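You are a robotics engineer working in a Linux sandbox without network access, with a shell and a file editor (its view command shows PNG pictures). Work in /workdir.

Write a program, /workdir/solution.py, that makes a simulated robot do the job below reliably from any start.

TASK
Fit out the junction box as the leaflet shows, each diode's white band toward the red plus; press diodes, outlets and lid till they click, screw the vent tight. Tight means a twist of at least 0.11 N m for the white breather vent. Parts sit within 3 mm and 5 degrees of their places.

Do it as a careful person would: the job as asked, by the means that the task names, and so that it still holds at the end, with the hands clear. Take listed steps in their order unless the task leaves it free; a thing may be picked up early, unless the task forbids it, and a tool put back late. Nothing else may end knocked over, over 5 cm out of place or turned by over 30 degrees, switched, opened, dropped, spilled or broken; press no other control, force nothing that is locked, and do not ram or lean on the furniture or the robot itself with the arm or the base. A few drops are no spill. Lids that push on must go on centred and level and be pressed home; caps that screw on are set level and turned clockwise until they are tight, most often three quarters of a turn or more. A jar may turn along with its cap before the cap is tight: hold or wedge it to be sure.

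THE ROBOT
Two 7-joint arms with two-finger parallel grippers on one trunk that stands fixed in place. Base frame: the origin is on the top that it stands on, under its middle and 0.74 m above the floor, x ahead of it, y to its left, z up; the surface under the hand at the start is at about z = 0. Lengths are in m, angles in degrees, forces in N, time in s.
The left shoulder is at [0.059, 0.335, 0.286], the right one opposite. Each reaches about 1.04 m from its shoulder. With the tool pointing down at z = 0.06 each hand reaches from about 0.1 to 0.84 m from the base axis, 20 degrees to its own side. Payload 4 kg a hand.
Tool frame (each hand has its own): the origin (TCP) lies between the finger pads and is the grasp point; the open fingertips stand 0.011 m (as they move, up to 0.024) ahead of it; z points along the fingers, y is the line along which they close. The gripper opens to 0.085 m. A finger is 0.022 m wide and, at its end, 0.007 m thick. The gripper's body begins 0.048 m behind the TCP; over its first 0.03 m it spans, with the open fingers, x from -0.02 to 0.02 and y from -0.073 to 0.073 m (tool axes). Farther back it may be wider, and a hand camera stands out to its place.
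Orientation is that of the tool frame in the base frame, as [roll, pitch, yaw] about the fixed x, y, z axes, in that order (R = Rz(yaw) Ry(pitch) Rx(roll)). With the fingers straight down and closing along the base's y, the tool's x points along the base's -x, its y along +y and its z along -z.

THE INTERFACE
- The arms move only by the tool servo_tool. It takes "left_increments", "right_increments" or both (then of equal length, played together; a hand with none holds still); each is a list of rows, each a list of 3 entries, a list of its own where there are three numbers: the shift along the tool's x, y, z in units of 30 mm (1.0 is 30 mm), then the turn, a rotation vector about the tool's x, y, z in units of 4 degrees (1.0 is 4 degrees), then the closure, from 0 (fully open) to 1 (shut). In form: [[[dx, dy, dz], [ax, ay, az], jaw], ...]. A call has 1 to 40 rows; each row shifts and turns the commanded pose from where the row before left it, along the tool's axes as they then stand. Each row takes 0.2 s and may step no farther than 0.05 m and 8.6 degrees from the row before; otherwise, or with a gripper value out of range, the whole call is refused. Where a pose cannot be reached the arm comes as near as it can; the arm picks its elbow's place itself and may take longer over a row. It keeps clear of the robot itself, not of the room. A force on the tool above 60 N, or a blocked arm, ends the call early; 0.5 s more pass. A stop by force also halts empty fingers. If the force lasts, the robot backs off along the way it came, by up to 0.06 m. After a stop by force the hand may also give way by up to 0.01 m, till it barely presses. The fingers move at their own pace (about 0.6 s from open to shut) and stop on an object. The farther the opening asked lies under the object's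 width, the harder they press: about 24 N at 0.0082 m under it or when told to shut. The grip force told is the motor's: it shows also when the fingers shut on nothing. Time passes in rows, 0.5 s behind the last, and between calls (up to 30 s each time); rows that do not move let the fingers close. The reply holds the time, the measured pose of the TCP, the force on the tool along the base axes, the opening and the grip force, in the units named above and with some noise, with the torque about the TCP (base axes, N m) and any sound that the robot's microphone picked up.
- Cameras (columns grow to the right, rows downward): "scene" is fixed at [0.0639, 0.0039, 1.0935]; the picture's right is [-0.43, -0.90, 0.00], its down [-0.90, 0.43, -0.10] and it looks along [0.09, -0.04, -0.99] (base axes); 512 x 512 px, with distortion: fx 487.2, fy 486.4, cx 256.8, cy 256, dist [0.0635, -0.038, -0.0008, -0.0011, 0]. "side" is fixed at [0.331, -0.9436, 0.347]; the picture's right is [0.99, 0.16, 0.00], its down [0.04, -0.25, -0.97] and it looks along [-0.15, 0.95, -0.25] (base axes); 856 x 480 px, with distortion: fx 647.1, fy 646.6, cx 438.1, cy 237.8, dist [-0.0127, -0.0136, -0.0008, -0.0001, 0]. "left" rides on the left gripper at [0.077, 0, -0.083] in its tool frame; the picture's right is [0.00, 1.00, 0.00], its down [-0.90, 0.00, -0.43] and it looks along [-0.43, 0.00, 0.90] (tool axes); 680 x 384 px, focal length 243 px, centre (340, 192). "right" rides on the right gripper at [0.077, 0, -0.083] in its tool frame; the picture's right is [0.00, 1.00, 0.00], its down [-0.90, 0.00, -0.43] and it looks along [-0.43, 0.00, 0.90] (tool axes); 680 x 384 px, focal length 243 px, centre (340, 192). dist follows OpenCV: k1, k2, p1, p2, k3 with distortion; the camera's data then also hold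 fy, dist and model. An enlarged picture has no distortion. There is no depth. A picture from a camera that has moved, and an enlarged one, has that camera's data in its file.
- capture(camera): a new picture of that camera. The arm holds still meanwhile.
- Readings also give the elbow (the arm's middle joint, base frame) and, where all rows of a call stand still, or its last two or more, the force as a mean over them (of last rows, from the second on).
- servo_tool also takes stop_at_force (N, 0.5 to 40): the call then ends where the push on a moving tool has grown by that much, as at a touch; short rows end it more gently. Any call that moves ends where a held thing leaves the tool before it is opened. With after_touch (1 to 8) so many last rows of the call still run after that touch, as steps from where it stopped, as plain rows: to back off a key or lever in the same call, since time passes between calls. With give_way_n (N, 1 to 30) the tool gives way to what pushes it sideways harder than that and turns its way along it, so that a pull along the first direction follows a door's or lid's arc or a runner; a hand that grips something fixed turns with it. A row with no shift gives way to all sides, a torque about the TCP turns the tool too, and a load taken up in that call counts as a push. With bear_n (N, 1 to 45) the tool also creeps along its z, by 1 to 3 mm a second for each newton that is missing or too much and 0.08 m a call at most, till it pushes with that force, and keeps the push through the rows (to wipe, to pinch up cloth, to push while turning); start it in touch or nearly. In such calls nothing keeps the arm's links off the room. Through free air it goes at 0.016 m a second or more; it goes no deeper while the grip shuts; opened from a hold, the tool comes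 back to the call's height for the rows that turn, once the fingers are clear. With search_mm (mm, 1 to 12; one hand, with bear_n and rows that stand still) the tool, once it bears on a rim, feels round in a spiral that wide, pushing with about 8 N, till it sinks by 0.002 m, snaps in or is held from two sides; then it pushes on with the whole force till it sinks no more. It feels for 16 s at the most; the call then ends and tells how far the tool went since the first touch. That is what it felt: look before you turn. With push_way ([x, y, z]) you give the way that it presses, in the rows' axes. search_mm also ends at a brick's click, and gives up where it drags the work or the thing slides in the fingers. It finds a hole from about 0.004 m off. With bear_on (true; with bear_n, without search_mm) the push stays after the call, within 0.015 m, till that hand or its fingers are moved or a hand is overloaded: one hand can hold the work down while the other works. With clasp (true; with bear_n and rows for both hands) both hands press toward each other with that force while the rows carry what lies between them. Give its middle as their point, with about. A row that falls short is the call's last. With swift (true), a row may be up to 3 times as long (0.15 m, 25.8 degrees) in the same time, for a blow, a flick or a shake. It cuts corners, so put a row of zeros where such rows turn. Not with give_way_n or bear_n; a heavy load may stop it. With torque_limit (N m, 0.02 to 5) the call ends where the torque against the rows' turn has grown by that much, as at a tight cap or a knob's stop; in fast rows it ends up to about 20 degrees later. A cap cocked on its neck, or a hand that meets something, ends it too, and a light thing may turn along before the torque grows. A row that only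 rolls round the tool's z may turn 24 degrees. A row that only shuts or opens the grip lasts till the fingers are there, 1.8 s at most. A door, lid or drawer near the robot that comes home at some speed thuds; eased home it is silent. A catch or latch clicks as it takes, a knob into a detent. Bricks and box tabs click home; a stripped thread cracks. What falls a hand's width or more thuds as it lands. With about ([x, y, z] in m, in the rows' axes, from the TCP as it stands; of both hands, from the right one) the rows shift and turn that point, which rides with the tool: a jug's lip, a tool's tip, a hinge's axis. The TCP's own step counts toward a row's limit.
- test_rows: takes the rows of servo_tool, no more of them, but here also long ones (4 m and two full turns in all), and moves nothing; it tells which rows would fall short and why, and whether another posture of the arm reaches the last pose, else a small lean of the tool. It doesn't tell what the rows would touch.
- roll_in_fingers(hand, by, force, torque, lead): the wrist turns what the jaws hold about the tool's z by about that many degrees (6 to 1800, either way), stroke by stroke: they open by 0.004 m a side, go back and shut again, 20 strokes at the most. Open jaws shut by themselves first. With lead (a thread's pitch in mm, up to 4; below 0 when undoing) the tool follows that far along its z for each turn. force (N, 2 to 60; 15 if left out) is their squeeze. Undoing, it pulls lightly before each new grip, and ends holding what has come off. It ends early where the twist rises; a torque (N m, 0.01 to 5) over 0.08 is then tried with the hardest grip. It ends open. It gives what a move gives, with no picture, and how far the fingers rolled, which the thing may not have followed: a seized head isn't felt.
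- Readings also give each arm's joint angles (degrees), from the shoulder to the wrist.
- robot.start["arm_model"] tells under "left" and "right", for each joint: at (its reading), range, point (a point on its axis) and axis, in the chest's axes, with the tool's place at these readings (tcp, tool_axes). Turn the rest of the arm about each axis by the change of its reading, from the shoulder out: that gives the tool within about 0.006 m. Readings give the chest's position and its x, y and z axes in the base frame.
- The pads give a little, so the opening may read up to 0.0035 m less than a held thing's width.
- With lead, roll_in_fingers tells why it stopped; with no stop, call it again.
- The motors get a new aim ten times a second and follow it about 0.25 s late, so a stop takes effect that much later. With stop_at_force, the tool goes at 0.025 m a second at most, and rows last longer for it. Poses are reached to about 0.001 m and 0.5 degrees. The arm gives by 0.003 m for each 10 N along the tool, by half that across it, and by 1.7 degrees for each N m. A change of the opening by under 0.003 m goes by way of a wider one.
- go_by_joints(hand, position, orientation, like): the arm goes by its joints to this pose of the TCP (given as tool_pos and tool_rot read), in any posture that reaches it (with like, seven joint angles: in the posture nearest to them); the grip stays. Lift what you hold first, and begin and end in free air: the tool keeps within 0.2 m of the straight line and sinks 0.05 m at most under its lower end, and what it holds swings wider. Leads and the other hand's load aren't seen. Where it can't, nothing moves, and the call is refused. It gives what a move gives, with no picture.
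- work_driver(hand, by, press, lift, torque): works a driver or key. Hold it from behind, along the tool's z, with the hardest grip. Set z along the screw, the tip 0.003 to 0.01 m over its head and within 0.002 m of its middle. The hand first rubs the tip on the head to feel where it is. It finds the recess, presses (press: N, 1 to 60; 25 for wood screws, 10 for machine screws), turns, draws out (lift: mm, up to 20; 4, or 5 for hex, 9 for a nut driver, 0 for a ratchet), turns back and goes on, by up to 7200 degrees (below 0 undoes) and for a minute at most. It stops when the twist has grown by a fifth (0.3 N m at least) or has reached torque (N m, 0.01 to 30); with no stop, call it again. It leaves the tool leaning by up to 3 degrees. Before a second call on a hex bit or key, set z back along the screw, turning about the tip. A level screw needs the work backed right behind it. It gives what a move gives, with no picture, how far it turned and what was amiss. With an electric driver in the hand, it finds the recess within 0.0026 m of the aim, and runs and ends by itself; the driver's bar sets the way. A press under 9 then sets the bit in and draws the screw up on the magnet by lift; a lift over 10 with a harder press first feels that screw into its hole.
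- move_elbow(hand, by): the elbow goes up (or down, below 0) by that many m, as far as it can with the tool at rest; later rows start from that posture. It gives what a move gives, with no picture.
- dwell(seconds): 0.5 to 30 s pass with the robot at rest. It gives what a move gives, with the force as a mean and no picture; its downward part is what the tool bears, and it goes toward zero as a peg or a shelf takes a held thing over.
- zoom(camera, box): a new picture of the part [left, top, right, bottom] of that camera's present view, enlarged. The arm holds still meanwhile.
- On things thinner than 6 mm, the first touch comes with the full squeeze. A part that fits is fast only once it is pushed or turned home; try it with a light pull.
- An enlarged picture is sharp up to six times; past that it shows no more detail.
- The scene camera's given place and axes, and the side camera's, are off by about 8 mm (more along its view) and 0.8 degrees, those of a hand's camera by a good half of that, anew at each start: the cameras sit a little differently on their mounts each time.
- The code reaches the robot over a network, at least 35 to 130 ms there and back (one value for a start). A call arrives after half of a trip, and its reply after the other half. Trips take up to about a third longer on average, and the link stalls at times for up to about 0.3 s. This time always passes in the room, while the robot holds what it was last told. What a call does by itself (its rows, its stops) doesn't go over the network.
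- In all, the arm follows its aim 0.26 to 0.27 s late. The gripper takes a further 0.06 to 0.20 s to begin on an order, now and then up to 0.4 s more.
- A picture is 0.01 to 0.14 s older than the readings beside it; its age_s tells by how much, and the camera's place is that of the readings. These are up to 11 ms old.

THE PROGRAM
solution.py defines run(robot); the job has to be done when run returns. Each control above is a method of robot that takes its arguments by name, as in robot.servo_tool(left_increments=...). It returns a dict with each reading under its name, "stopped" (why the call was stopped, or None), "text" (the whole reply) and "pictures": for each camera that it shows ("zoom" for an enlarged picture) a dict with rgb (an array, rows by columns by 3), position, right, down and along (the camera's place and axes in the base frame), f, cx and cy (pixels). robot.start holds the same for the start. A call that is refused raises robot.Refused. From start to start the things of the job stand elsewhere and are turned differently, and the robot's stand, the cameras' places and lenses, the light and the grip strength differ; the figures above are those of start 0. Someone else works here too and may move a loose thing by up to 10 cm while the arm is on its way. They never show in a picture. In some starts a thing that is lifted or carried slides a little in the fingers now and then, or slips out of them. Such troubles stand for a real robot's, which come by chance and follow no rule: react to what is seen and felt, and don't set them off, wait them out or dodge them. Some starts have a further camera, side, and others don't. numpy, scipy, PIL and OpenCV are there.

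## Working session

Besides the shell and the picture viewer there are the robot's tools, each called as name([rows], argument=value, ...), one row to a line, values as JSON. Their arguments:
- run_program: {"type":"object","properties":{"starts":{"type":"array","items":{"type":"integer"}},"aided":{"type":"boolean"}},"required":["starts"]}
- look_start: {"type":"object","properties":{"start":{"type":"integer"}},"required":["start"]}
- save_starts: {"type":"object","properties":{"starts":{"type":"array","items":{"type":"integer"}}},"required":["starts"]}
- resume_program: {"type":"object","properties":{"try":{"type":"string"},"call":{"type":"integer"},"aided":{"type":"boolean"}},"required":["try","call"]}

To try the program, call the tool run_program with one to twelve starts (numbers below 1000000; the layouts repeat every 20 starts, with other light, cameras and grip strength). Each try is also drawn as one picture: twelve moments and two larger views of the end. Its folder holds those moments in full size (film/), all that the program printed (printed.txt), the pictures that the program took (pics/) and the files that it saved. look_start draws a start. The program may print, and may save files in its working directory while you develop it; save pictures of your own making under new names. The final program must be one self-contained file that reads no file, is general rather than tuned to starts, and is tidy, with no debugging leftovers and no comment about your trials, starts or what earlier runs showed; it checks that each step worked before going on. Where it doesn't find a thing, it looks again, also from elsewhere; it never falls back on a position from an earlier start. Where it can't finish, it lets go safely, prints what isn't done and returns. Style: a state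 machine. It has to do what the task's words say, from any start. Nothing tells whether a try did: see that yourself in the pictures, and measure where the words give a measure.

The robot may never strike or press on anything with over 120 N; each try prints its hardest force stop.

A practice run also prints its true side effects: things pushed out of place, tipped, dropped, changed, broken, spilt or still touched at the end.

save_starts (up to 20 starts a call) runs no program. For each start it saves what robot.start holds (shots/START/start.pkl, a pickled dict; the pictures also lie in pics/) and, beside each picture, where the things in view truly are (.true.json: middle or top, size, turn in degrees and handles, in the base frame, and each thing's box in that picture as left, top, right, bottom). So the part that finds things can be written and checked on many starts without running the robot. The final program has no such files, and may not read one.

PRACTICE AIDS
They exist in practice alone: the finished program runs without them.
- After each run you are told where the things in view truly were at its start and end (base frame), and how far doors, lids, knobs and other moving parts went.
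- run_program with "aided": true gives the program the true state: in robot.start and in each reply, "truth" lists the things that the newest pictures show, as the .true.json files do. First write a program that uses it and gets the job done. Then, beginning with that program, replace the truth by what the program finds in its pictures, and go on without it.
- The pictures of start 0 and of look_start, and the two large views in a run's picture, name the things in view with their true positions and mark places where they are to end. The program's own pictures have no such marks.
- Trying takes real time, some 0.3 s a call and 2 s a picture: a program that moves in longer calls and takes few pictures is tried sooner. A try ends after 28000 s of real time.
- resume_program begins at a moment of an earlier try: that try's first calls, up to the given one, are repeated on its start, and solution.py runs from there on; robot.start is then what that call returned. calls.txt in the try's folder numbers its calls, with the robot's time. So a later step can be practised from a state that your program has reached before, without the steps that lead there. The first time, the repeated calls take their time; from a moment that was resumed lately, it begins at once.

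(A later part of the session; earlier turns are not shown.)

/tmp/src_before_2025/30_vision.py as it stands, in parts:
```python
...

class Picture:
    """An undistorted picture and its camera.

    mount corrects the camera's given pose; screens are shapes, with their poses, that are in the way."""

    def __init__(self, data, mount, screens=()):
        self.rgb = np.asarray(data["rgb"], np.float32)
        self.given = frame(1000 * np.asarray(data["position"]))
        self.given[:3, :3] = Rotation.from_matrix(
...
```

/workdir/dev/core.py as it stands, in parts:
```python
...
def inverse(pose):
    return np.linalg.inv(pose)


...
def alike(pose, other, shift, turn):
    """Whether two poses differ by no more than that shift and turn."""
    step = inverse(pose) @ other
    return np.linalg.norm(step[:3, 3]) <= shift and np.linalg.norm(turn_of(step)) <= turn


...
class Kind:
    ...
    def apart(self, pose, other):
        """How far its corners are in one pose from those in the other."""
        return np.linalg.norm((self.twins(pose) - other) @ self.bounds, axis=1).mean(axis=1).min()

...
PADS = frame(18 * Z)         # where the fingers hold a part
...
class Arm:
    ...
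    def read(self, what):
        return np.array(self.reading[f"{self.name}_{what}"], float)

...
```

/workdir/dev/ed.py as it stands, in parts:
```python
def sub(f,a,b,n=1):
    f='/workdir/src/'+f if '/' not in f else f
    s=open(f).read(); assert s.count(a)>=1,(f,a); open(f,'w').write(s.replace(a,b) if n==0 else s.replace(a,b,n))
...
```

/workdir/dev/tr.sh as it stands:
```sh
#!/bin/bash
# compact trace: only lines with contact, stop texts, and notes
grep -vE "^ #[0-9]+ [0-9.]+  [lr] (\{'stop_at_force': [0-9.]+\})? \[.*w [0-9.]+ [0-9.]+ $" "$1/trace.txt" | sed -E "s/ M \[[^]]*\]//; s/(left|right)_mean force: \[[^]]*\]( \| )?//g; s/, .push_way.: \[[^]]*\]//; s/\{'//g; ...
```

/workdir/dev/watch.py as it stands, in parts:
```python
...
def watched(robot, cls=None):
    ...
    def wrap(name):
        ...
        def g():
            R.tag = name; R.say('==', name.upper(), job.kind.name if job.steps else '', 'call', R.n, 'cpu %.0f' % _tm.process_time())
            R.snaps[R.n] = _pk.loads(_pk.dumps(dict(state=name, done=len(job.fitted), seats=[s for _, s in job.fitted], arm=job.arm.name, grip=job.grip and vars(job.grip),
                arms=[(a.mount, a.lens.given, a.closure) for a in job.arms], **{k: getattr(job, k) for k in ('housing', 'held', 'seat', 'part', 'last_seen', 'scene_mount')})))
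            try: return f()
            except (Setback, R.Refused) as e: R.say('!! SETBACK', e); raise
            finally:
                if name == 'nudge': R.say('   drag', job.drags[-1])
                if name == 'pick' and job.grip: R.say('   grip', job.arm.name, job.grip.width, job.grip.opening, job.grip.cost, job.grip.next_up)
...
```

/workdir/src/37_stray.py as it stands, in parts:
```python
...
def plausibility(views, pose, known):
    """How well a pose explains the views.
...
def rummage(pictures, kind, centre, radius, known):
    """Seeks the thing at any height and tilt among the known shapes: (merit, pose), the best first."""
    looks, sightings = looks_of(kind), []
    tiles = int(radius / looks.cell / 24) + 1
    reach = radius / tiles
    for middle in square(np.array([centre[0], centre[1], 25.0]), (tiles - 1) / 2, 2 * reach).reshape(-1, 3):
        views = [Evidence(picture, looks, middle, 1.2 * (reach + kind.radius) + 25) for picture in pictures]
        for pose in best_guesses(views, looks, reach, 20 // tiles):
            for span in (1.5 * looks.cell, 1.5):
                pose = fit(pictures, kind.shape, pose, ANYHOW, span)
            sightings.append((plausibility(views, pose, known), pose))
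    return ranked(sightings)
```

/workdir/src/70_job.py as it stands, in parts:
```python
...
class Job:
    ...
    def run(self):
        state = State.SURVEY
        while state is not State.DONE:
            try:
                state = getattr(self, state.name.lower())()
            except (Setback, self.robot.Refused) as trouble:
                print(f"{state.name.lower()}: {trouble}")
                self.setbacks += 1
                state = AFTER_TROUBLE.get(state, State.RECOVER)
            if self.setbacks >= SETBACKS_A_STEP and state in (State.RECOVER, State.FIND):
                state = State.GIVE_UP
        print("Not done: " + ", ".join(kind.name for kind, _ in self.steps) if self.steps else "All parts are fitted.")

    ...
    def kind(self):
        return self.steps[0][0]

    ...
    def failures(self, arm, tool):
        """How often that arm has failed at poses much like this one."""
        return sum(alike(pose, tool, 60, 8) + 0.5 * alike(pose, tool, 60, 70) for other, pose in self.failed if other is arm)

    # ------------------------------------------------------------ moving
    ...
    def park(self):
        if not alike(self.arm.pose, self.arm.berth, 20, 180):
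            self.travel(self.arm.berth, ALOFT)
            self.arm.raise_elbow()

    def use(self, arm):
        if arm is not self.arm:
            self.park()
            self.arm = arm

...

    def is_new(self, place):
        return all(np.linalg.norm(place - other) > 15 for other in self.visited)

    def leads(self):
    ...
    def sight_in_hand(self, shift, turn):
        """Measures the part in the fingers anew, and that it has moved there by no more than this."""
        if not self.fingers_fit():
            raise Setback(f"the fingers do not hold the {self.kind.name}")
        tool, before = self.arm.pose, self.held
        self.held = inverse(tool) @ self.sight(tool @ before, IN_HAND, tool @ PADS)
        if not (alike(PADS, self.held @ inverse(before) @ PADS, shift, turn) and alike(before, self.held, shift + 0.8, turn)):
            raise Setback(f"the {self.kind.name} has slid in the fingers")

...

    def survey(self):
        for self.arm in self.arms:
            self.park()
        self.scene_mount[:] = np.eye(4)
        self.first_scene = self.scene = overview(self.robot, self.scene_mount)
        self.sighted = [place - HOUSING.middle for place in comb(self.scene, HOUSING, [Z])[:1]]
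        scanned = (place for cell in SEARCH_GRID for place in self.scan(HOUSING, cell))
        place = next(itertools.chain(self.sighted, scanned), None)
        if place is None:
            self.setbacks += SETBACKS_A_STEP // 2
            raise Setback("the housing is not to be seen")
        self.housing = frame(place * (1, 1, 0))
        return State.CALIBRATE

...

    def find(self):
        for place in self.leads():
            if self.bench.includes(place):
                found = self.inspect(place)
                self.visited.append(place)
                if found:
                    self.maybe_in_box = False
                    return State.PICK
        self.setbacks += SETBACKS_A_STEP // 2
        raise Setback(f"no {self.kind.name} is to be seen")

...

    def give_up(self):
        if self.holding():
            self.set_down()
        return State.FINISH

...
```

```bash
cd /workdir; for f in runs/02[0-4]*/trace.txt; do grep roll_in $f | sed -E 's/.*\[([0-9.-]+), ([0-9.-]+), ([0-9.-]+)\] F.*rolled: ([0-9.]+) \| strokes: ([0-9]+)(.*)/\4\/\5\6/; s/ \| stopped: the twist at the wrist rose to the torque asked for/T/' | tr '\n' ' '; echo -n "; "; done; echo; python3 - <<'E'
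import ast,re,collections
s=open('dev/core.py').read(); t=ast.parse(s)
names=collections.Counter(re.findall(r'[A-Za-z_]\w*',s))
defs=set()
for n in ast.walk(t):
    if isinstance(n,(ast.FunctionDef,ast.ClassDef)): defs.add(n.name)
    if isinstance(n,ast.Name) and isinstance(n.ctx,ast.Store): defs.add(n.id)
    if isinstance(n,ast.Attribute) and isinstance(n.ctx,ast.Store): defs.add(n.attr)
loads={n.id for n in ast.walk(t) if isinstance(n,ast.Name) and isinstance(n.ctx,ast.Load)}|{n.attr for n in ast.walk(t) if isinstance(n,ast.Attribute) and isinstance(n.ctx,ast.Load)}
print(sorted(defs-loads))
for f in ast.walk(t):
    if isinstance(f,ast.FunctionDef):
        st={n.id for n in ast.walk(f) if isinstance(n,ast.Name) and isinstance(n.ctx,ast.Store)}|{a.arg for a in f.args.args}
        ld={n.id for n in ast.walk(f) if isinstance(n,ast.Name) and isinstance(n.ctx,ast.Load)}
        if st-ld-{'_'}: print(f.name,st-ld-{'_'})
E
dev/tr.sh runs/024_start52 200 | grep -B8 -A22 "diode is not where" | cut -c1-160; grep -c "fall short" runs/024*/trace.txt
```

```text
900.0/6 156.0/3T ; ; ; ; ; ; ; ; ; 900.0/6 146.0/3T ; ; 900.0/6 156.0/3T ; ; ; ; 900.0/6 166.0/3T ; 900.0/6 170.0/3T ; ; 900.0/6 171.0/3T ; 900.0/6 156.0/3T ; 900.0/6 166.0/3T ; ; ; 900.0/6 165.0/3T ; 900.0/6 171.0/3T ; 900.0/6 165.0/3T ; 900.0/6 166.0/3T ; 900.0/6 156.0/3T ; 900.0/6 155.0/3T ; 900.0/6 171.0/3T ; 900.0/6 156.0/3T ; 900.0/6 166.0/3T ; 900.0/6 165.0/3T ; 
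['_', '__init__', '__post_init__', 'calibrate', 'carry', 'check', 'find', 'finish', 'give_up', 'insert', 'nudge', 'pick', 'press', 'recover', 'screw', 'survey']
   fit diode [-0.36 -0.08 -0.07 -0.46 0.03 -0.01] 0.92
   fit diode [-0.06 0.23 -0.03 -0.04 -0.04 0.02] 0.93
 #316 488.0  r  [272.0 214.1 33.1] F [0.5 0.0 -0.4] w 13.9 26.9 
   fit diode [-0.1 -0.05 0.02 -0.2 -0.26 0.65] 0.79
   grip right 14 26 0.0 None
== CARRY diode call 318 cpu 83
 #320 494.5  r  [384.4 -102.9 79.6] F [-0.2 -0.5 0.2] w 13.9 27.3 
   fit diode [-0.13 -0.21 0.28 -11.32 0.04 -1.13] 0.54
!! SETBACK the diode is not where it should be
== RECOVER diode call 321 cpu 83
 #322 495.8  r  [384.4 -102.8 79.7] F [-0.2 0.0 0.8] w 13.9 26.8 
== SET_DOWN diode call 323 cpu 83
 #325 499.9  r  [368.7 -227.5 61.1] F [0.0 0.5 0.4] w 13.9 26.9 
   fit diode [0.0 1.81 0.03 -0.01 -0.32 -1.06] 0.56
 #328 503.2  r saf: 4} [371.3 -225.9 37.3] F [0.4 0.0 0.8] w 13.9 26.8 stopped in row 3 : TOUCH
 #329 504.5  r  [371.3 -225.9 37.2] F [-0.1 -0.3 -0.4] w 22.6 0.1 
== FIND diode call 330 cpu 83
 #332 508.9  r  [329.4 -131.4 101.0] F [0.9 0.0 -0.2] w 85.2 0.0 
 #335 511.4  r  [294.5 -216.6 100.4] F [-0.4 0.2 -0.4] w 85.2 0.0 
   locate diode [(0.65 [383.4 -222.7 7.2] [-1.0 0.01 0.01]) (0.6 [408.4 -215.8 7.2] [1.0 0.01 0.01])]
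 #338 516.0  r  [352.6 -124.6 97.9] F [0.3 -0.1 0.1] w 85.2 0.0 
 #341 519.0  r  [288.8 -239.7 100.5] F [-0.2 -0.7 -0.1] w 85.2 0.1 
   locate diode [(0.64 [383.6 -222.8 6.9] [-1.0 0.01 -0.01]) (0.6 [408.6 -215.8 6.8] [1.0 0.01 -0.01])]
== PICK diode call 342 cpu 88
 #344 525.3  r  [407.9 -218.3 87.1] F [-0.3 0.1 -0.7] w 35.0 0.0 
   fit diode [0.1 0.16 -0.7 0.51 0.1 0.19] 0.85
   fit diode [0.16 -0.32 -1.16 -0.76 -0.19 -0.3] 0.92
   fit diode [-0.04 0.05 0.17 0.57 -0.68 -0.01] 0.92
 #350 531.5  r  [406.7 -216.4 30.4] F [0.7 0.0 -0.1] w 22.5 26.5 
   fit diode [0.03 -0.28 0.01 -0.03 -0.53 -0.05] 0.93
   grip right 23 35 16.0 [-0.0 -0.0 1.0]
runs/024_start40/trace.txt:0
runs/024_start41/trace.txt:0
runs/024_start42/trace.txt:0
runs/024_start43/trace.txt:0
runs/024_start44/trace.txt:0
runs/024_start45/trace.txt:0
runs/024_start46/trace.txt:0
runs/024_start47/trace.txt:0
runs/024_start50/trace.txt:0
runs/024_start52/trace.txt:0
```

```bash
cd /workdir; cat > /tmp/e.py <<'E'
from ed import *
J='70_job.py'
sub('37_stray.py','''            sightings.append((plausibility(views, pose, known), pose))
''','''            if not any(shape is kind.shape and kind.apart(pose, seat) < 5 for shape, seat in known):
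                sightings.append((plausibility(views, pose, known), pose))
''')
sub(J,'except (Setback, self.robot.Refused) as trouble:','except (Setback, self.robot.Refused, *FAILED_FIT) as trouble:')
sub('30_vision.py','''class Picture:''','''FAILED_FIT = (ValueError, cv2.error)     # what a picture without anything usable in it may raise


class Picture:''')
sub(J,'''        return sum(alike(pose, tool, 60, 8) + 0.5 * alike(pose, tool, 60, 70) for other, pose in self.failed if other is arm)
''','''        poses = [pose for other, pose in self.failed if other is arm]
        return sum(alike(pose, tool, 60, 8) + 0.5 * alike(pose, tool, 60, 70) for pose in poses)
''')
sub(J,'''        if not (alike(PADS, self.held @ inverse(before) @ PADS, shift, turn) and alike(before, self.held, shift + 0.8, turn)):
''','''        slip = self.held @ inverse(before)
        if not (alike(PADS, slip @ PADS, shift, turn) and alike(before, self.held, shift + 0.8, turn)):
''')
sub(J,'''    def survey(self):
        for self.arm in self.arms:
            self.park()
''','''    def survey(self):
        """Takes both arms out of the scene camera's view, and finds roughly where the housing is."""
        for arm in self.arms:
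            self.use(arm)
        self.park()
''')
sub(J,'''    def find(self):
''','''    def find(self):
        """Follows the leads till the hand's camera has the next part."""
''')
sub(J,'''    def give_up(self):
''','''    def give_up(self):
        """Leaves what is held on bare bench."""
''')
sub(J,'''    def is_new(self, place):
''','''    def is_new(self, place):
        """Whether no hand has looked there since the scene's picture was taken."""
''')
E
PYTHONPATH=/workdir/dev python3 /tmp/e.py; awk 'length>120{print FILENAME": "FNR": "length}' src/*.py; sed -i "s/except (Setback, R.Refused) as e: R.say('!! SETBACK', e); raise/except Exception as e: R.say('!! SETBACK', e, '' if isinstance(e, Setback) else __import__('traceback').format_exc()); raise/" dev/watch.py; sed -i 's/> 3600/> 5400/' dev/trace.py; dev/build.sh dev/trace.py dev/watch.py; python3 -c "import solution"
```

```text
(no output)
```

run_program(starts=[54,55,61,62,66,69,71,74,77,78], aided=false)

```text
start 54: the program ran to its end; ended at 712 s after 415 calls; force stops 0; side effects: none; picture: runs/025_start54/film.png
truly, at the start (base frame, m): brass terminal block middle [0.215, 0.133, 0.005], turned 72.0 degrees; brass terminal block middle [0.2, -0.14, 0.005], turned -173.0 degrees; brass terminal block middle [0.276, -0.001, 0.005], turned 70.0 degrees; brass terminal block middle [0.152, -0.09, 0.005], turned -91.0 degrees; bypass diode middle [0.267, 0.122, 0.01], turned 178.0 degrees; bypass diode middle [0.315, 0.122, 0.01], turned -128.0 degrees; bypass diode middle [0.5, -0.034, 0.01], turned 30.0 degrees; red cable outlet middle [0.416, -0.413, 0.01], turned -37.0 degrees; blue cable outlet middle [0.266, -0.147, 0.01], turned 165.0 degrees; finned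 lid middle [0.273, -0.35, 0.011], turned 21.0 degrees; white breather vent middle [0.379, 0.14, 0.01], turned -130.0 degrees; scrap tray middle [0.428, 0.23, 0.015], turned -90.0 degrees; worn wheel middle [0.288, 0.24, 0.013], turned -90.0 degrees; junction box housing middle [0.378, -0.18, 0.021], turned -90.0 degrees; junction box leaflet middle [0.637, -0.18, 0.133], turned -90.0 degrees; roller leaflet middle [0.637, 0.38, 0.133], turned -90.0 degrees
truly, at the end (base frame, m): brass terminal block middle [0.384, -0.193, 0.015], turned 91.0 degrees; brass terminal block middle [0.384, -0.219, 0.015], turned 91.0 degrees; brass terminal block middle [0.384, -0.167, 0.015], turned 91.0 degrees; brass terminal block middle [0.384, -0.141, 0.015], turned 91.0 degrees; bypass diode middle [0.384, -0.154, 0.023], turned -89.0 degrees; bypass diode middle [0.384, -0.206, 0.023], turned -89.0 degrees; bypass diode middle [0.384, -0.18, 0.023], turned -89.0 degrees; red cable outlet middle [0.328, -0.141, 0.026], turned -90.0 degrees; blue cable outlet middle [0.329, -0.219, 0.026], turned -90.0 degrees; finned lid middle [0.378, -0.179, 0.042], turned 91.0 degrees; white breather vent middle [0.378, -0.179, 0.056], turned -160.0 degrees; roller parts board middle [0.368, 0.52, 0.01], turned -90.0 degrees; new wheel middle [0.428, 0.52, 0.021], turned -90.0 degrees; untidy teal t-shirt middle [0.316, -0.89, 0.008], its own corners (two of the hem, then the upper outer ends) [[0.125, -0.797, 0.002], [0.233, -0.71, 0.002], [0.131, -0.899, 0.008], [0.118, -0.823, 0.001]], the middle of its top edge [0.453, -0.703, 0.011], 33% lying open
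carry: the lid is not where it should be
All parts are fitted.
real 1023 s, 278 MB

start 55: the program ran to its end; ended at 687 s after 403 calls; force stops 0; side effects: none; picture: runs/025_start55/film.png
truly, at the start (base frame, m): brass terminal block middle [0.256, 0.077, 0.005], turned 112.0 degrees; brass terminal block middle [0.184, 0.144, 0.005], turned 72.0 degrees; brass terminal block middle [0.321, 0.052, 0.005], turned -50.0 degrees; brass terminal block middle [0.257, 0.175, 0.005], turned 174.0 degrees; bypass diode middle [0.255, -0.027, 0.01], turned -140.0 degrees; bypass diode middle [0.476, 0.008, 0.01], turned -173.0 degrees; bypass diode middle [0.448, -0.2, 0.01], turned 126.0 degrees; red cable outlet middle [0.203, -0.034, 0.01], turned -7.0 degrees; blue cable outlet middle [0.189, -0.27, 0.01], turned 170.0 degrees; finned lid middle [0.4, -0.297, 0.011], turned 164.0 degrees; white breather vent middle [0.212, 0.215, 0.01], turned 165.0 degrees; junction box leaflet middle [0.631, -0.066, 0.133], turned -90.0 degrees; diode board middle [0.408, 0.11, 0.006], turned -90.0 degrees; junction box housing middle [0.378, -0.08, 0.021], turned -90.0 degrees; scrap tray middle [0.428, 0.33, 0.015], turned -90.0 degrees; worn wheel middle [0.288, 0.34, 0.013], turned -90.0 degrees
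truly, at the end (base frame, m): brass terminal block middle [0.384, -0.093, 0.015], turned 91.0 degrees; brass terminal block middle [0.384, -0.041, 0.015], turned 91.0 degrees; brass terminal block middle [0.384, -0.067, 0.015], turned -90.0 degrees; brass terminal block middle [0.384, -0.119, 0.015], turned 91.0 degrees; bypass diode middle [0.384, -0.054, 0.023], turned -89.0 degrees; bypass diode middle [0.384, -0.08, 0.023], turned -89.0 degrees; bypass diode middle [0.384, -0.105, 0.023], turned -89.0 degrees; red cable outlet middle [0.328, -0.041, 0.026], turned -89.0 degrees; blue cable outlet middle [0.329, -0.119, 0.026], turned -90.0 degrees; finned lid middle [0.378, -0.08, 0.042], turned -89.0 degrees; white breather vent middle [0.378, -0.08, 0.056], turned 92.0 degrees; roller parts board middle [0.368, 0.62, 0.01], turned -90.0 degrees; untidy teal t-shirt middle [0.316, -0.79, 0.008], its own corners (two of the hem, then the upper outer ends) [[0.125, -0.697, 0.002], [0.233, -0.61, 0.002], [0.131, -0.799, 0.008], [0.118, -0.723, 0.001]], the middle of its top edge [0.453, -0.603, 0.011], 33% lying open; new wheel middle [0.428, 0.62, 0.021], turned -90.0 degrees; worn wheel middle [0.288, 0.34, 0.013], turned -90.0 degrees
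All parts are fitted.
real 970 s, 280 MB

start 61: the program ran to its end; ended at 845 s after 456 calls; force stops 0; side effects: none; picture: runs/025_start61/film.png
truly, at the start (base frame, m): brass terminal block middle [0.383, 0.277, 0.005], turned -33.0 degrees; brass terminal block middle [0.185, 0.014, 0.005], turned -70.0 degrees; brass terminal block middle [0.174, 0.244, 0.005], turned -41.0 degrees; brass terminal block middle [0.436, 0.041, 0.005], turned 92.0 degrees; bypass diode middle [0.232, 0.115, 0.01], turned 67.0 degrees; bypass diode middle [0.449, 0.126, 0.01], turned -67.0 degrees; bypass diode middle [0.189, 0.175, 0.01], turned 118.0 degrees; red cable outlet middle [0.215, -0.353, 0.01], turned -149.0 degrees; blue cable outlet middle [0.049, -0.143, 0.01], turned -157.0 degrees; finned lid middle [0.387, -0.333, 0.011], turned 74.0 degrees; white breather vent middle [0.351, -0.171, 0.01], turned -54.0 degrees; junction box leaflet middle [0.587, -0.03, 0.133], turned -90.0 degrees; junction box housing middle [0.328, -0.03, 0.021], turned -90.0 degrees; scrap tray middle [0.378, 0.38, 0.015], turned -90.0 degrees; diode board middle [0.358, 0.16, 0.006], turned -90.0 degrees; worn wheel middle [0.238, 0.39, 0.013], turned -90.0 degrees
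truly, at the end (base frame, m): brass terminal block middle [0.334, -0.043, 0.015], turned 91.0 degrees; brass terminal block middle [0.333, 0.009, 0.015], turned -89.0 degrees; brass terminal block middle [0.335, -0.069, 0.015], turned -89.0 degrees; brass terminal block middle [0.334, -0.017, 0.015], turned 91.0 degrees; bypass diode middle [0.334, -0.004, 0.023], turned -89.0 degrees; bypass diode middle [0.334, -0.056, 0.023], turned -89.0 degrees; bypass diode middle [0.334, -0.03, 0.023], turned -89.0 degrees; red cable outlet middle [0.278, 0.009, 0.026], turned -89.0 degrees; blue cable outlet middle [0.279, -0.069, 0.026], turned -89.0 degrees; finned lid middle [0.328, -0.03, 0.042], turned 91.0 degrees; white breather vent middle [0.328, -0.03, 0.056], turned -27.0 degrees; untidy teal t-shirt middle [0.266, -0.74, 0.008], its own corners (two of the hem, then the upper outer ends) [[0.075, -0.647, 0.002], [0.183, -0.56, 0.002], [0.081, -0.749, 0.008], [0.068, -0.673, 0.001]], the middle of its top edge [0.403, -0.553, 0.011], 33% lying open; roller parts board middle [0.318, 0.67, 0.01], turned -90.0 degrees; new wheel middle [0.378, 0.67, 0.021], turned -90.0 degrees; worn wheel middle [0.238, 0.39, 0.013], turned -90.0 degrees; scrap tray middle [0.378, 0.38, 0.015], turned -90.0 degrees
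pick: the red outlet is not where it should be
All parts are fitted.
real 1106 s, 384 MB

start 62: the program ran to its end; ended at 757 s after 446 calls; force stops 0; side effects: none; picture: runs/025_start62/film.png
truly, at the start (base frame, m): brass terminal block middle [0.229, 0.0, 0.005], turned -74.0 degrees; brass terminal block middle [0.463, 0.224, 0.005], turned 14.0 degrees; brass terminal block middle [0.214, -0.107, 0.005], turned 49.0 degrees; brass terminal block middle [0.493, 0.103, 0.005], turned 153.0 degrees; bypass diode middle [0.485, 0.172, 0.01], turned -122.0 degrees; bypass diode middle [0.312, 0.143, 0.01], turned 5.0 degrees; bypass diode middle [0.106, -0.056, 0.01], turned 122.0 degrees; red cable outlet middle [0.266, -0.405, 0.01], turned 129.0 degrees; blue cable outlet middle [0.23, -0.249, 0.01], turned -87.0 degrees; finned lid middle [0.402, -0.34, 0.011], turned -86.0 degrees; white breather vent middle [0.321, 0.255, 0.01], turned 20.0 degrees; junction box leaflet middle [0.637, -0.08, 0.133], turned -90.0 degrees; scrap tray middle [0.428, 0.33, 0.015], turned -90.0 degrees; diode board middle [0.408, 0.11, 0.006], turned -90.0 degrees; junction box housing middle [0.378, -0.08, 0.021], turned -90.0 degrees; roller leaflet middle [0.637, 0.48, 0.133], turned -90.0 degrees
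truly, at the end (base frame, m): brass terminal block middle [0.384, -0.041, 0.015], turned -89.0 degrees; brass terminal block middle [0.385, -0.119, 0.015], turned -89.0 degrees; brass terminal block middle [0.384, -0.067, 0.015], turned -89.0 degrees; brass terminal block middle [0.384, -0.093, 0.015], turned 91.0 degrees; bypass diode middle [0.384, -0.08, 0.023], turned -89.0 degrees; bypass diode middle [0.384, -0.106, 0.023], turned -89.0 degrees; bypass diode middle [0.384, -0.054, 0.023], turned -89.0 degrees; red cable outlet middle [0.328, -0.041, 0.026], turned -90.0 degrees; blue cable outlet middle [0.329, -0.119, 0.026], turned -89.0 degrees; finned lid middle [0.378, -0.08, 0.042], turned -89.0 degrees; white breather vent middle [0.378, -0.08, 0.056], turned -22.0 degrees; roller parts board middle [0.368, 0.62, 0.01], turned -90.0 degrees; untidy teal t-shirt middle [0.316, -0.79, 0.008], its own corners (two of the hem, then the upper outer ends) [[0.125, -0.697, 0.002], [0.233, -0.61, 0.002], [0.131, -0.799, 0.008], [0.118, -0.723, 0.001]], the middle of its top edge [0.453, -0.603, 0.011], 33% lying open; new wheel middle [0.428, 0.62, 0.021], turned -90.0 degrees; worn wheel middle [0.288, 0.34, 0.013], turned -90.0 degrees
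pick: the diode is not where it should be
All parts are fitted.
real 1095 s, 357 MB

start 66: the program ran to its end; ended at 738 s after 415 calls; force stops 0; side effects: none; picture: runs/025_start66/film.png
truly, at the start (base frame, m): brass terminal block middle [0.19, 0.206, 0.005], turned 33.0 degrees; brass terminal block middle [0.269, -0.043, 0.005], turned 66.0 degrees; brass terminal block middle [0.303, 0.23, 0.005], turned 88.0 degrees; brass terminal block middle [0.311, 0.341, 0.005], turned 30.0 degrees; bypass diode middle [0.234, 0.304, 0.01], turned 15.0 degrees; bypass diode middle [0.477, 0.068, 0.01], turned -67.0 degrees; bypass diode middle [0.174, 0.125, 0.01], turned -152.0 degrees; red cable outlet middle [0.502, -0.048, 0.01], turned 176.0 degrees; blue cable outlet middle [0.206, -0.244, 0.01], turned -28.0 degrees; finned lid middle [0.345, -0.242, 0.011], turned 37.0 degrees; white breather vent middle [0.306, -0.128, 0.01], turned -136.0 degrees; scrap tray middle [0.428, 0.43, 0.015], turned -90.0 degrees; roller leaflet middle [0.636, 0.58, 0.133], turned -90.0 degrees; worn wheel middle [0.288, 0.44, 0.013], turned -90.0 degrees; diode board middle [0.408, 0.21, 0.006], turned -90.0 degrees; junction box housing middle [0.378, 0.02, 0.021], turned -90.0 degrees
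truly, at the end (base frame, m): brass terminal block middle [0.384, 0.008, 0.015], turned -89.0 degrees; brass terminal block middle [0.383, 0.06, 0.015], turned 91.0 degrees; brass terminal block middle [0.384, -0.018, 0.015], turned 91.0 degrees; brass terminal block middle [0.384, 0.034, 0.015], turned -89.0 degrees; bypass diode middle [0.384, 0.047, 0.023], turned -89.0 degrees; bypass diode middle [0.384, -0.005, 0.023], turned -89.0 degrees; bypass diode middle [0.384, 0.021, 0.023], turned -89.0 degrees; red cable outlet middle [0.328, 0.059, 0.026], turned -89.0 degrees; blue cable outlet middle [0.329, -0.019, 0.026], turned -89.0 degrees; finned lid middle [0.378, 0.02, 0.042], turned 91.0 degrees; white breather vent middle [0.378, 0.02, 0.056], turned -91.0 degrees; untidy teal t-shirt middle [0.316, -0.69, 0.008], its own corners (two of the hem, then the upper outer ends) [[0.125, -0.597, 0.002], [0.233, -0.51, 0.002], [0.131, -0.699, 0.008], [0.118, -0.623, 0.001]], the middle of its top edge [0.453, -0.503, 0.011], 33% lying open; roller parts board middle [0.368, 0.72, 0.01], turned -90.0 degrees; worn wheel middle [0.288, 0.44, 0.013], turned -90.0 degrees; new wheel middle [0.428, 0.72, 0.021], turned -90.0 degrees; scrap tray middle [0.428, 0.43, 0.015], turned -90.0 degrees
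pick: the terminal block is not where it should be
All parts are fitted.
real 1056 s, 368 MB

start 69: the program ran to its end; ended at 847 s after 488 calls; force stops 0; side effects: none; picture: runs/025_start69/film.png
truly, at the start (base frame, m): brass terminal block middle [0.228, -0.078, 0.005], turned 37.0 degrees; brass terminal block middle [0.151, 0.169, 0.005], turned -7.0 degrees; brass terminal block middle [0.187, 0.028, 0.005], turned 69.0 degrees; brass terminal block middle [0.212, 0.238, 0.005], turned -108.0 degrees; bypass diode middle [0.083, 0.18, 0.01], turned 53.0 degrees; bypass diode middle [0.429, -0.03, 0.01], turned 104.0 degrees; bypass diode middle [0.379, 0.274, 0.007], turned -138.0 degrees; red cable outlet middle [0.253, 0.123, 0.01], turned 73.0 degrees; blue cable outlet middle [0.092, -0.233, 0.01], turned 93.0 degrees; finned lid middle [0.3, -0.211, 0.011], turned 172.0 degrees; white breather vent middle [0.446, -0.087, 0.01], turned -141.0 degrees; junction box leaflet middle [0.587, -0.03, 0.133], turned -90.0 degrees; diode board middle [0.369, 0.187, 0.006], turned -89.0 degrees; scrap tray middle [0.378, 0.38, 0.015], turned -90.0 degrees; junction box housing middle [0.328, -0.03, 0.021], turned -90.0 degrees; roller leaflet middle [0.586, 0.53, 0.133], turned -90.0 degrees
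truly, at the end (base frame, m): brass terminal block middle [0.334, -0.017, 0.015], turned -89.0 degrees; brass terminal block middle [0.334, -0.043, 0.015], turned -89.0 degrees; brass terminal block middle [0.334, 0.009, 0.015], turned 91.0 degrees; brass terminal block middle [0.334, -0.069, 0.015], turned -89.0 degrees; bypass diode middle [0.334, -0.03, 0.023], turned -89.0 degrees; bypass diode middle [0.334, -0.003, 0.023], turned -89.0 degrees; bypass diode middle [0.334, -0.055, 0.023], turned -89.0 degrees; red cable outlet middle [0.278, 0.009, 0.026], turned -89.0 degrees; blue cable outlet middle [0.279, -0.069, 0.026], turned -89.0 degrees; finned lid middle [0.328, -0.03, 0.042], turned 91.0 degrees; white breather vent middle [0.328, -0.03, 0.056], turned -127.0 degrees; untidy teal t-shirt middle [0.266, -0.74, 0.008], its own corners (two of the hem, then the upper outer ends) [[0.075, -0.647, 0.002], [0.183, -0.56, 0.002], [0.081, -0.749, 0.008], [0.068, -0.673, 0.001]], the middle of its top edge [0.403, -0.553, 0.011], 33% lying open; roller parts board middle [0.318, 0.67, 0.01], turned -90.0 degrees; new wheel middle [0.378, 0.67, 0.021], turned -90.0 degrees; worn wheel middle [0.238, 0.39, 0.013], turned -90.0 degrees; scrap tray middle [0.378, 0.38, 0.015], turned -90.0 degrees
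carry: the blue outlet has slid in the fingers
All parts are fitted.
real 1138 s, 281 MB

start 71: the program ran to its end; ended at 867 s after 498 calls; force stops 0; side effects: none; picture: runs/025_start71/film.png
truly, at the start (base frame, m): brass terminal block middle [0.269, 0.325, 0.005], turned 151.0 degrees; brass terminal block middle [0.256, 0.126, 0.005], turned 149.0 degrees; brass terminal block middle [0.358, -0.113, 0.005], turned 14.0 degrees; brass terminal block middle [0.187, 0.233, 0.005], turned 13.0 degrees; bypass diode middle [0.268, 0.068, 0.01], turned 68.0 degrees; bypass diode middle [0.442, -0.122, 0.01], turned -93.0 degrees; bypass diode middle [0.488, 0.185, 0.01], turned 142.0 degrees; red cable outlet middle [0.231, -0.029, 0.01], turned 75.0 degrees; blue cable outlet middle [0.097, -0.221, 0.01], turned 160.0 degrees; finned lid middle [0.464, -0.274, 0.011], turned 61.0 degrees; white breather vent middle [0.225, 0.378, 0.01], turned -50.0 degrees; roller leaflet middle [0.637, 0.58, 0.133], turned -90.0 degrees; scrap tray middle [0.428, 0.43, 0.015], turned -90.0 degrees; junction box housing middle [0.378, 0.02, 0.021], turned -90.0 degrees; junction box leaflet middle [0.624, 0.037, 0.133], turned -92.0 degrees; worn wheel middle [0.288, 0.44, 0.013], turned -90.0 degrees
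truly, at the end (base frame, m): brass terminal block middle [0.384, -0.019, 0.015], turned 91.0 degrees; brass terminal block middle [0.383, 0.059, 0.015], turned 91.0 degrees; brass terminal block middle [0.384, 0.033, 0.015], turned -90.0 degrees; brass terminal block middle [0.384, 0.007, 0.015], turned -90.0 degrees; bypass diode middle [0.384, 0.047, 0.023], turned -89.0 degrees; bypass diode middle [0.384, -0.006, 0.023], turned -89.0 degrees; bypass diode middle [0.384, 0.02, 0.023], turned -89.0 degrees; red cable outlet middle [0.328, 0.059, 0.026], turned -89.0 degrees; blue cable outlet middle [0.329, -0.019, 0.026], turned -89.0 degrees; finned lid middle [0.378, 0.02, 0.042], turned -89.0 degrees; white breather vent middle [0.378, 0.02, 0.056], turned -61.0 degrees; untidy teal t-shirt middle [0.316, -0.69, 0.008], its own corners (two of the hem, then the upper outer ends) [[0.125, -0.597, 0.002], [0.232, -0.51, 0.002], [0.13, -0.699, 0.008], [0.117, -0.623, 0.001]], the middle of its top edge [0.453, -0.503, 0.011], 33% lying open; roller parts board middle [0.368, 0.72, 0.01], turned -90.0 degrees; worn wheel middle [0.288, 0.44, 0.013], turned -90.0 degrees; new wheel middle [0.428, 0.72, 0.021], turned -90.0 degrees; scrap tray middle [0.428, 0.43, 0.015], turned -90.0 degrees
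pick: the diode is not where it should be
carry: the lid is not where it should be
All parts are fitted.
real 1251 s, 375 MB

start 74: the program ran to its end; ended at 851 s after 488 calls; force stops 0; side effects: none; picture: runs/025_start74/film.png
truly, at the start (base frame, m): brass terminal block middle [0.216, 0.133, 0.005], turned 72.0 degrees; brass terminal block middle [0.2, -0.14, 0.005], turned -173.0 degrees; brass terminal block middle [0.276, -0.002, 0.005], turned 70.0 degrees; brass terminal block middle [0.152, -0.09, 0.005], turned -91.0 degrees; bypass diode middle [0.267, 0.122, 0.01], turned 178.0 degrees; bypass diode middle [0.315, 0.121, 0.01], turned -128.0 degrees; bypass diode middle [0.5, -0.035, 0.01], turned 30.0 degrees; red cable outlet middle [0.415, -0.413, 0.01], turned -37.0 degrees; blue cable outlet middle [0.266, -0.147, 0.01], turned 165.0 degrees; finned lid middle [0.273, -0.35, 0.011], turned 21.0 degrees; white breather vent middle [0.379, 0.14, 0.01], turned -130.0 degrees; scrap tray middle [0.428, 0.23, 0.015], turned -90.0 degrees; roller leaflet middle [0.637, 0.38, 0.133], turned -90.0 degrees; junction box leaflet middle [0.637, -0.18, 0.133], turned -90.0 degrees; junction box housing middle [0.378, -0.18, 0.021], turned -90.0 degrees; worn wheel middle [0.288, 0.24, 0.013], turned -90.0 degrees
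truly, at the end (base frame, m): brass terminal block middle [0.385, -0.219, 0.015], turned 91.0 degrees; brass terminal block middle [0.384, -0.167, 0.015], turned 91.0 degrees; brass terminal block middle [0.384, -0.141, 0.015], turned 91.0 degrees; brass terminal block middle [0.384, -0.193, 0.015], turned -90.0 degrees; bypass diode middle [0.384, -0.153, 0.023], turned -89.0 degrees; bypass diode middle [0.384, -0.205, 0.023], turned -89.0 degrees; bypass diode middle [0.384, -0.18, 0.023], turned -89.0 degrees; red cable outlet middle [0.328, -0.141, 0.026], turned -89.0 degrees; blue cable outlet middle [0.329, -0.219, 0.026], turned -89.0 degrees; finned lid middle [0.378, -0.18, 0.042], turned 91.0 degrees; white breather vent middle [0.378, -0.18, 0.056], turned -160.0 degrees; roller parts board middle [0.368, 0.52, 0.01], turned -90.0 degrees; new wheel middle [0.428, 0.52, 0.021], turned -90.0 degrees; untidy teal t-shirt middle [0.316, -0.89, 0.008], its own corners (two of the hem, then the upper outer ends) [[0.125, -0.797, 0.002], [0.232, -0.71, 0.002], [0.13, -0.899, 0.008], [0.117, -0.823, 0.001]], the middle of its top edge [0.453, -0.703, 0.011], 33% lying open
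pick: the terminal block is not where it should be
check: the diode does not sit in its seat
All parts are fitted.
real 1213 s, 393 MB

start 77: the program ran to its end; ended at 759 s after 437 calls; force stops 0; side effects: none; picture: runs/025_start77/film.png
truly, at the start (base frame, m): brass terminal block middle [0.102, -0.118, 0.005], turned -24.0 degrees; brass terminal block middle [0.403, 0.05, 0.005], turned 137.0 degrees; brass terminal block middle [0.389, -0.015, 0.005], turned 45.0 degrees; brass terminal block middle [0.22, 0.266, 0.005], turned -149.0 degrees; bypass diode middle [0.172, -0.069, 0.01], turned 152.0 degrees; bypass diode middle [0.101, 0.051, 0.01], turned 99.0 degrees; bypass diode middle [0.394, -0.092, 0.01], turned -20.0 degrees; red cable outlet middle [0.375, -0.387, 0.01], turned -169.0 degrees; blue cable outlet middle [0.141, -0.288, 0.01], turned 16.0 degrees; finned lid middle [0.289, -0.24, 0.011], turned 8.0 degrees; white breather vent middle [0.357, 0.229, 0.01], turned 29.0 degrees; junction box leaflet middle [0.537, -0.08, 0.133], turned -90.0 degrees; diode board middle [0.308, 0.11, 0.006], turned -90.0 degrees; junction box housing middle [0.278, -0.08, 0.021], turned -90.0 degrees
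truly, at the end (base frame, m): brass terminal block middle [0.284, -0.119, 0.015], turned 90.0 degrees; brass terminal block middle [0.284, -0.067, 0.015], turned -89.0 degrees; brass terminal block middle [0.284, -0.093, 0.015], turned 91.0 degrees; brass terminal block middle [0.284, -0.041, 0.015], turned -90.0 degrees; bypass diode middle [0.284, -0.054, 0.023], turned -89.0 degrees; bypass diode middle [0.284, -0.08, 0.023], turned -89.0 degrees; bypass diode middle [0.284, -0.105, 0.023], turned -89.0 degrees; red cable outlet middle [0.228, -0.041, 0.026], turned -89.0 degrees; blue cable outlet middle [0.229, -0.119, 0.026], turned -90.0 degrees; finned lid middle [0.278, -0.079, 0.042], turned 91.0 degrees; white breather vent middle [0.278, -0.079, 0.056], turned -49.0 degrees; roller parts board middle [0.268, 0.62, 0.01], turned -90.0 degrees; new wheel middle [0.328, 0.62, 0.021], turned -90.0 degrees; untidy teal t-shirt middle [0.216, -0.79, 0.008], its own corners (two of the hem, then the upper outer ends) [[0.025, -0.697, 0.002], [0.133, -0.61, 0.002], [0.031, -0.799, 0.008], [0.018, -0.723, 0.001]], the middle of its top edge [0.353, -0.603, 0.011], 33% lying open; worn wheel middle [0.188, 0.34, 0.013], turned -90.0 degrees; roller leaflet middle [0.537, 0.48, 0.133], turned -90.0 degrees
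All parts are fitted.
real 1113 s, 281 MB

start 78: the program ran to its end; ended at 1242 s after 718 calls; force stops 0; side effects: none; picture: runs/025_start78/film.png
truly, at the start (base frame, m): brass terminal block middle [0.222, -0.068, 0.005], turned 116.0 degrees; brass terminal block middle [0.291, -0.048, 0.005], turned -85.0 degrees; brass terminal block middle [0.241, 0.026, 0.005], turned -32.0 degrees; brass terminal block middle [0.319, 0.089, 0.005], turned -140.0 degrees; bypass diode middle [0.515, 0.086, 0.01], turned -28.0 degrees; bypass diode middle [0.295, -0.205, 0.007], turned 38.0 degrees; bypass diode middle [0.298, 0.187, 0.01], turned -18.0 degrees; red cable outlet middle [0.144, -0.246, 0.01], turned 132.0 degrees; blue cable outlet middle [0.256, -0.133, 0.01], turned 105.0 degrees; finned lid middle [0.42, -0.397, 0.011], turned 85.0 degrees; white breather vent middle [0.498, -0.089, 0.01], turned 46.0 degrees; junction box leaflet middle [0.637, -0.18, 0.133], turned -90.0 degrees; junction box housing middle [0.378, -0.18, 0.021], turned -90.0 degrees; scrap tray middle [0.428, 0.23, 0.015], turned -90.0 degrees; worn wheel middle [0.288, 0.24, 0.013], turned -90.0 degrees; diode board middle [0.408, 0.01, 0.006], turned -90.0 degrees
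truly, at the end (base frame, m): brass terminal block middle [0.384, -0.167, 0.015], turned 91.0 degrees; brass terminal block middle [0.385, -0.219, 0.015], turned -89.0 degrees; brass terminal block middle [0.384, -0.141, 0.015], turned -89.0 degrees; brass terminal block middle [0.384, -0.193, 0.015], turned 91.0 degrees; bypass diode middle [0.384, -0.154, 0.023], turned -89.0 degrees; bypass diode middle [0.384, -0.206, 0.023], turned -89.0 degrees; bypass diode middle [0.384, -0.18, 0.023], turned -89.0 degrees; red cable outlet middle [0.328, -0.141, 0.026], turned -89.0 degrees; blue cable outlet middle [0.329, -0.219, 0.026], turned -89.0 degrees; finned lid middle [0.378, -0.18, 0.042], turned 91.0 degrees; white breather vent middle [0.378, -0.18, 0.056], turned 69.0 degrees; roller parts board middle [0.368, 0.52, 0.01], turned -90.0 degrees; new wheel middle [0.428, 0.52, 0.021], turned -90.0 degrees; untidy teal t-shirt middle [0.316, -0.89, 0.008], its own corners (two of the hem, then the upper outer ends) [[0.125, -0.797, 0.002], [0.233, -0.71, 0.002], [0.131, -0.899, 0.008], [0.118, -0.823, 0.001]], the middle of its top edge [0.453, -0.703, 0.011], 33% lying open
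carry: stopped in row 8 (right hand): the held thing left the tool; the commanded pose is now the measured one
set_down: stopped in row 25 (right hand): the held thing left the tool; the commanded pose is now the measured one
set_down: stopped in row 16 (right hand): the held thing left the tool; the commanded pose is now the measured one
carry: the lid is not where it should be
carry: stopped in row 7 (right hand): the held thing left the tool; the commanded pose is now the measured one
carry: the vent has slid in the fingers
All parts are fitted.
real 1715 s, 476 MB
```

```bash
cd /workdir; ls; ls src dev; wc -l src/*.py; cat dev/build.sh; ls runs 2>/dev/null | tail -30
```

```text
dev
pics
runs
shots
solution.py
src
start0
view
dev:
ba0.py
ba1.py
ba2.py
build.sh
cases_019.pkl
cases_020.pkl
core.py
e1.py
e2.py
e3.py
e4.py
e5.py
e6.py
e7.py
ed.py
inner.py
ins.py
lib0.py
mkcases.py
mkres.py
mos.py
mount0.npy
old_stray.txt
q.py
res.py
safe_023.py
show.py
show2.py
slips.py
sumr.py
t1.py
t10.py
t11.py
t12.py
t13.pkl
t13.py
t14.py
t15.py
t16.py
t17.py
t2.py
t3.py
t4.py
t5.py
t6.py
t7.py
t8.py
t9.pkl
t9.py
t9_close.pkl
tr.sh
trace.py
truth.py
u.py
watch.py

src:
00_head.py
10_geom.py
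20_parts.py
30_vision.py
35_find.py
37_stray.py
40_arm.py
50_bench.py
60_grip.py
70_job.py
   23 src/00_head.py
  166 src/10_geom.py
  146 src/20_parts.py
  145 src/30_vision.py
  120 src/35_find.py
  218 src/37_stray.py
  250 src/40_arm.py
  102 src/50_bench.py
   89 src/60_grip.py
  657 src/70_job.py
 1916 total
#!/bin/bash
# usage: build.sh [extra dev files...]
cd /workdir
python3 - "$@" <<'P'
import sys,glob
parts=[open(f).read().strip('\n') for f in sorted(glob.glob('src/*.py'))]
core='\n\n\n'.join(parts)+'\n'
open('dev/core.py','w').write(core)
open('solution.py','w').write(core+''.join('\n\n'+open(f).read() for f in sys.argv[1:]))
P
022_start38
022_start39
023_start48
023_start49
023_start51
023_start53
023_start56
023_start57
023_start58
023_start59
024_start40
024_start41
024_start42
024_start43
024_start44
024_start45
024_start46
024_start47
024_start50
024_start52
025_start54
025_start55
025_start61
025_start62
025_start66
025_start69
025_start71
025_start74
025_start77
025_start78
```

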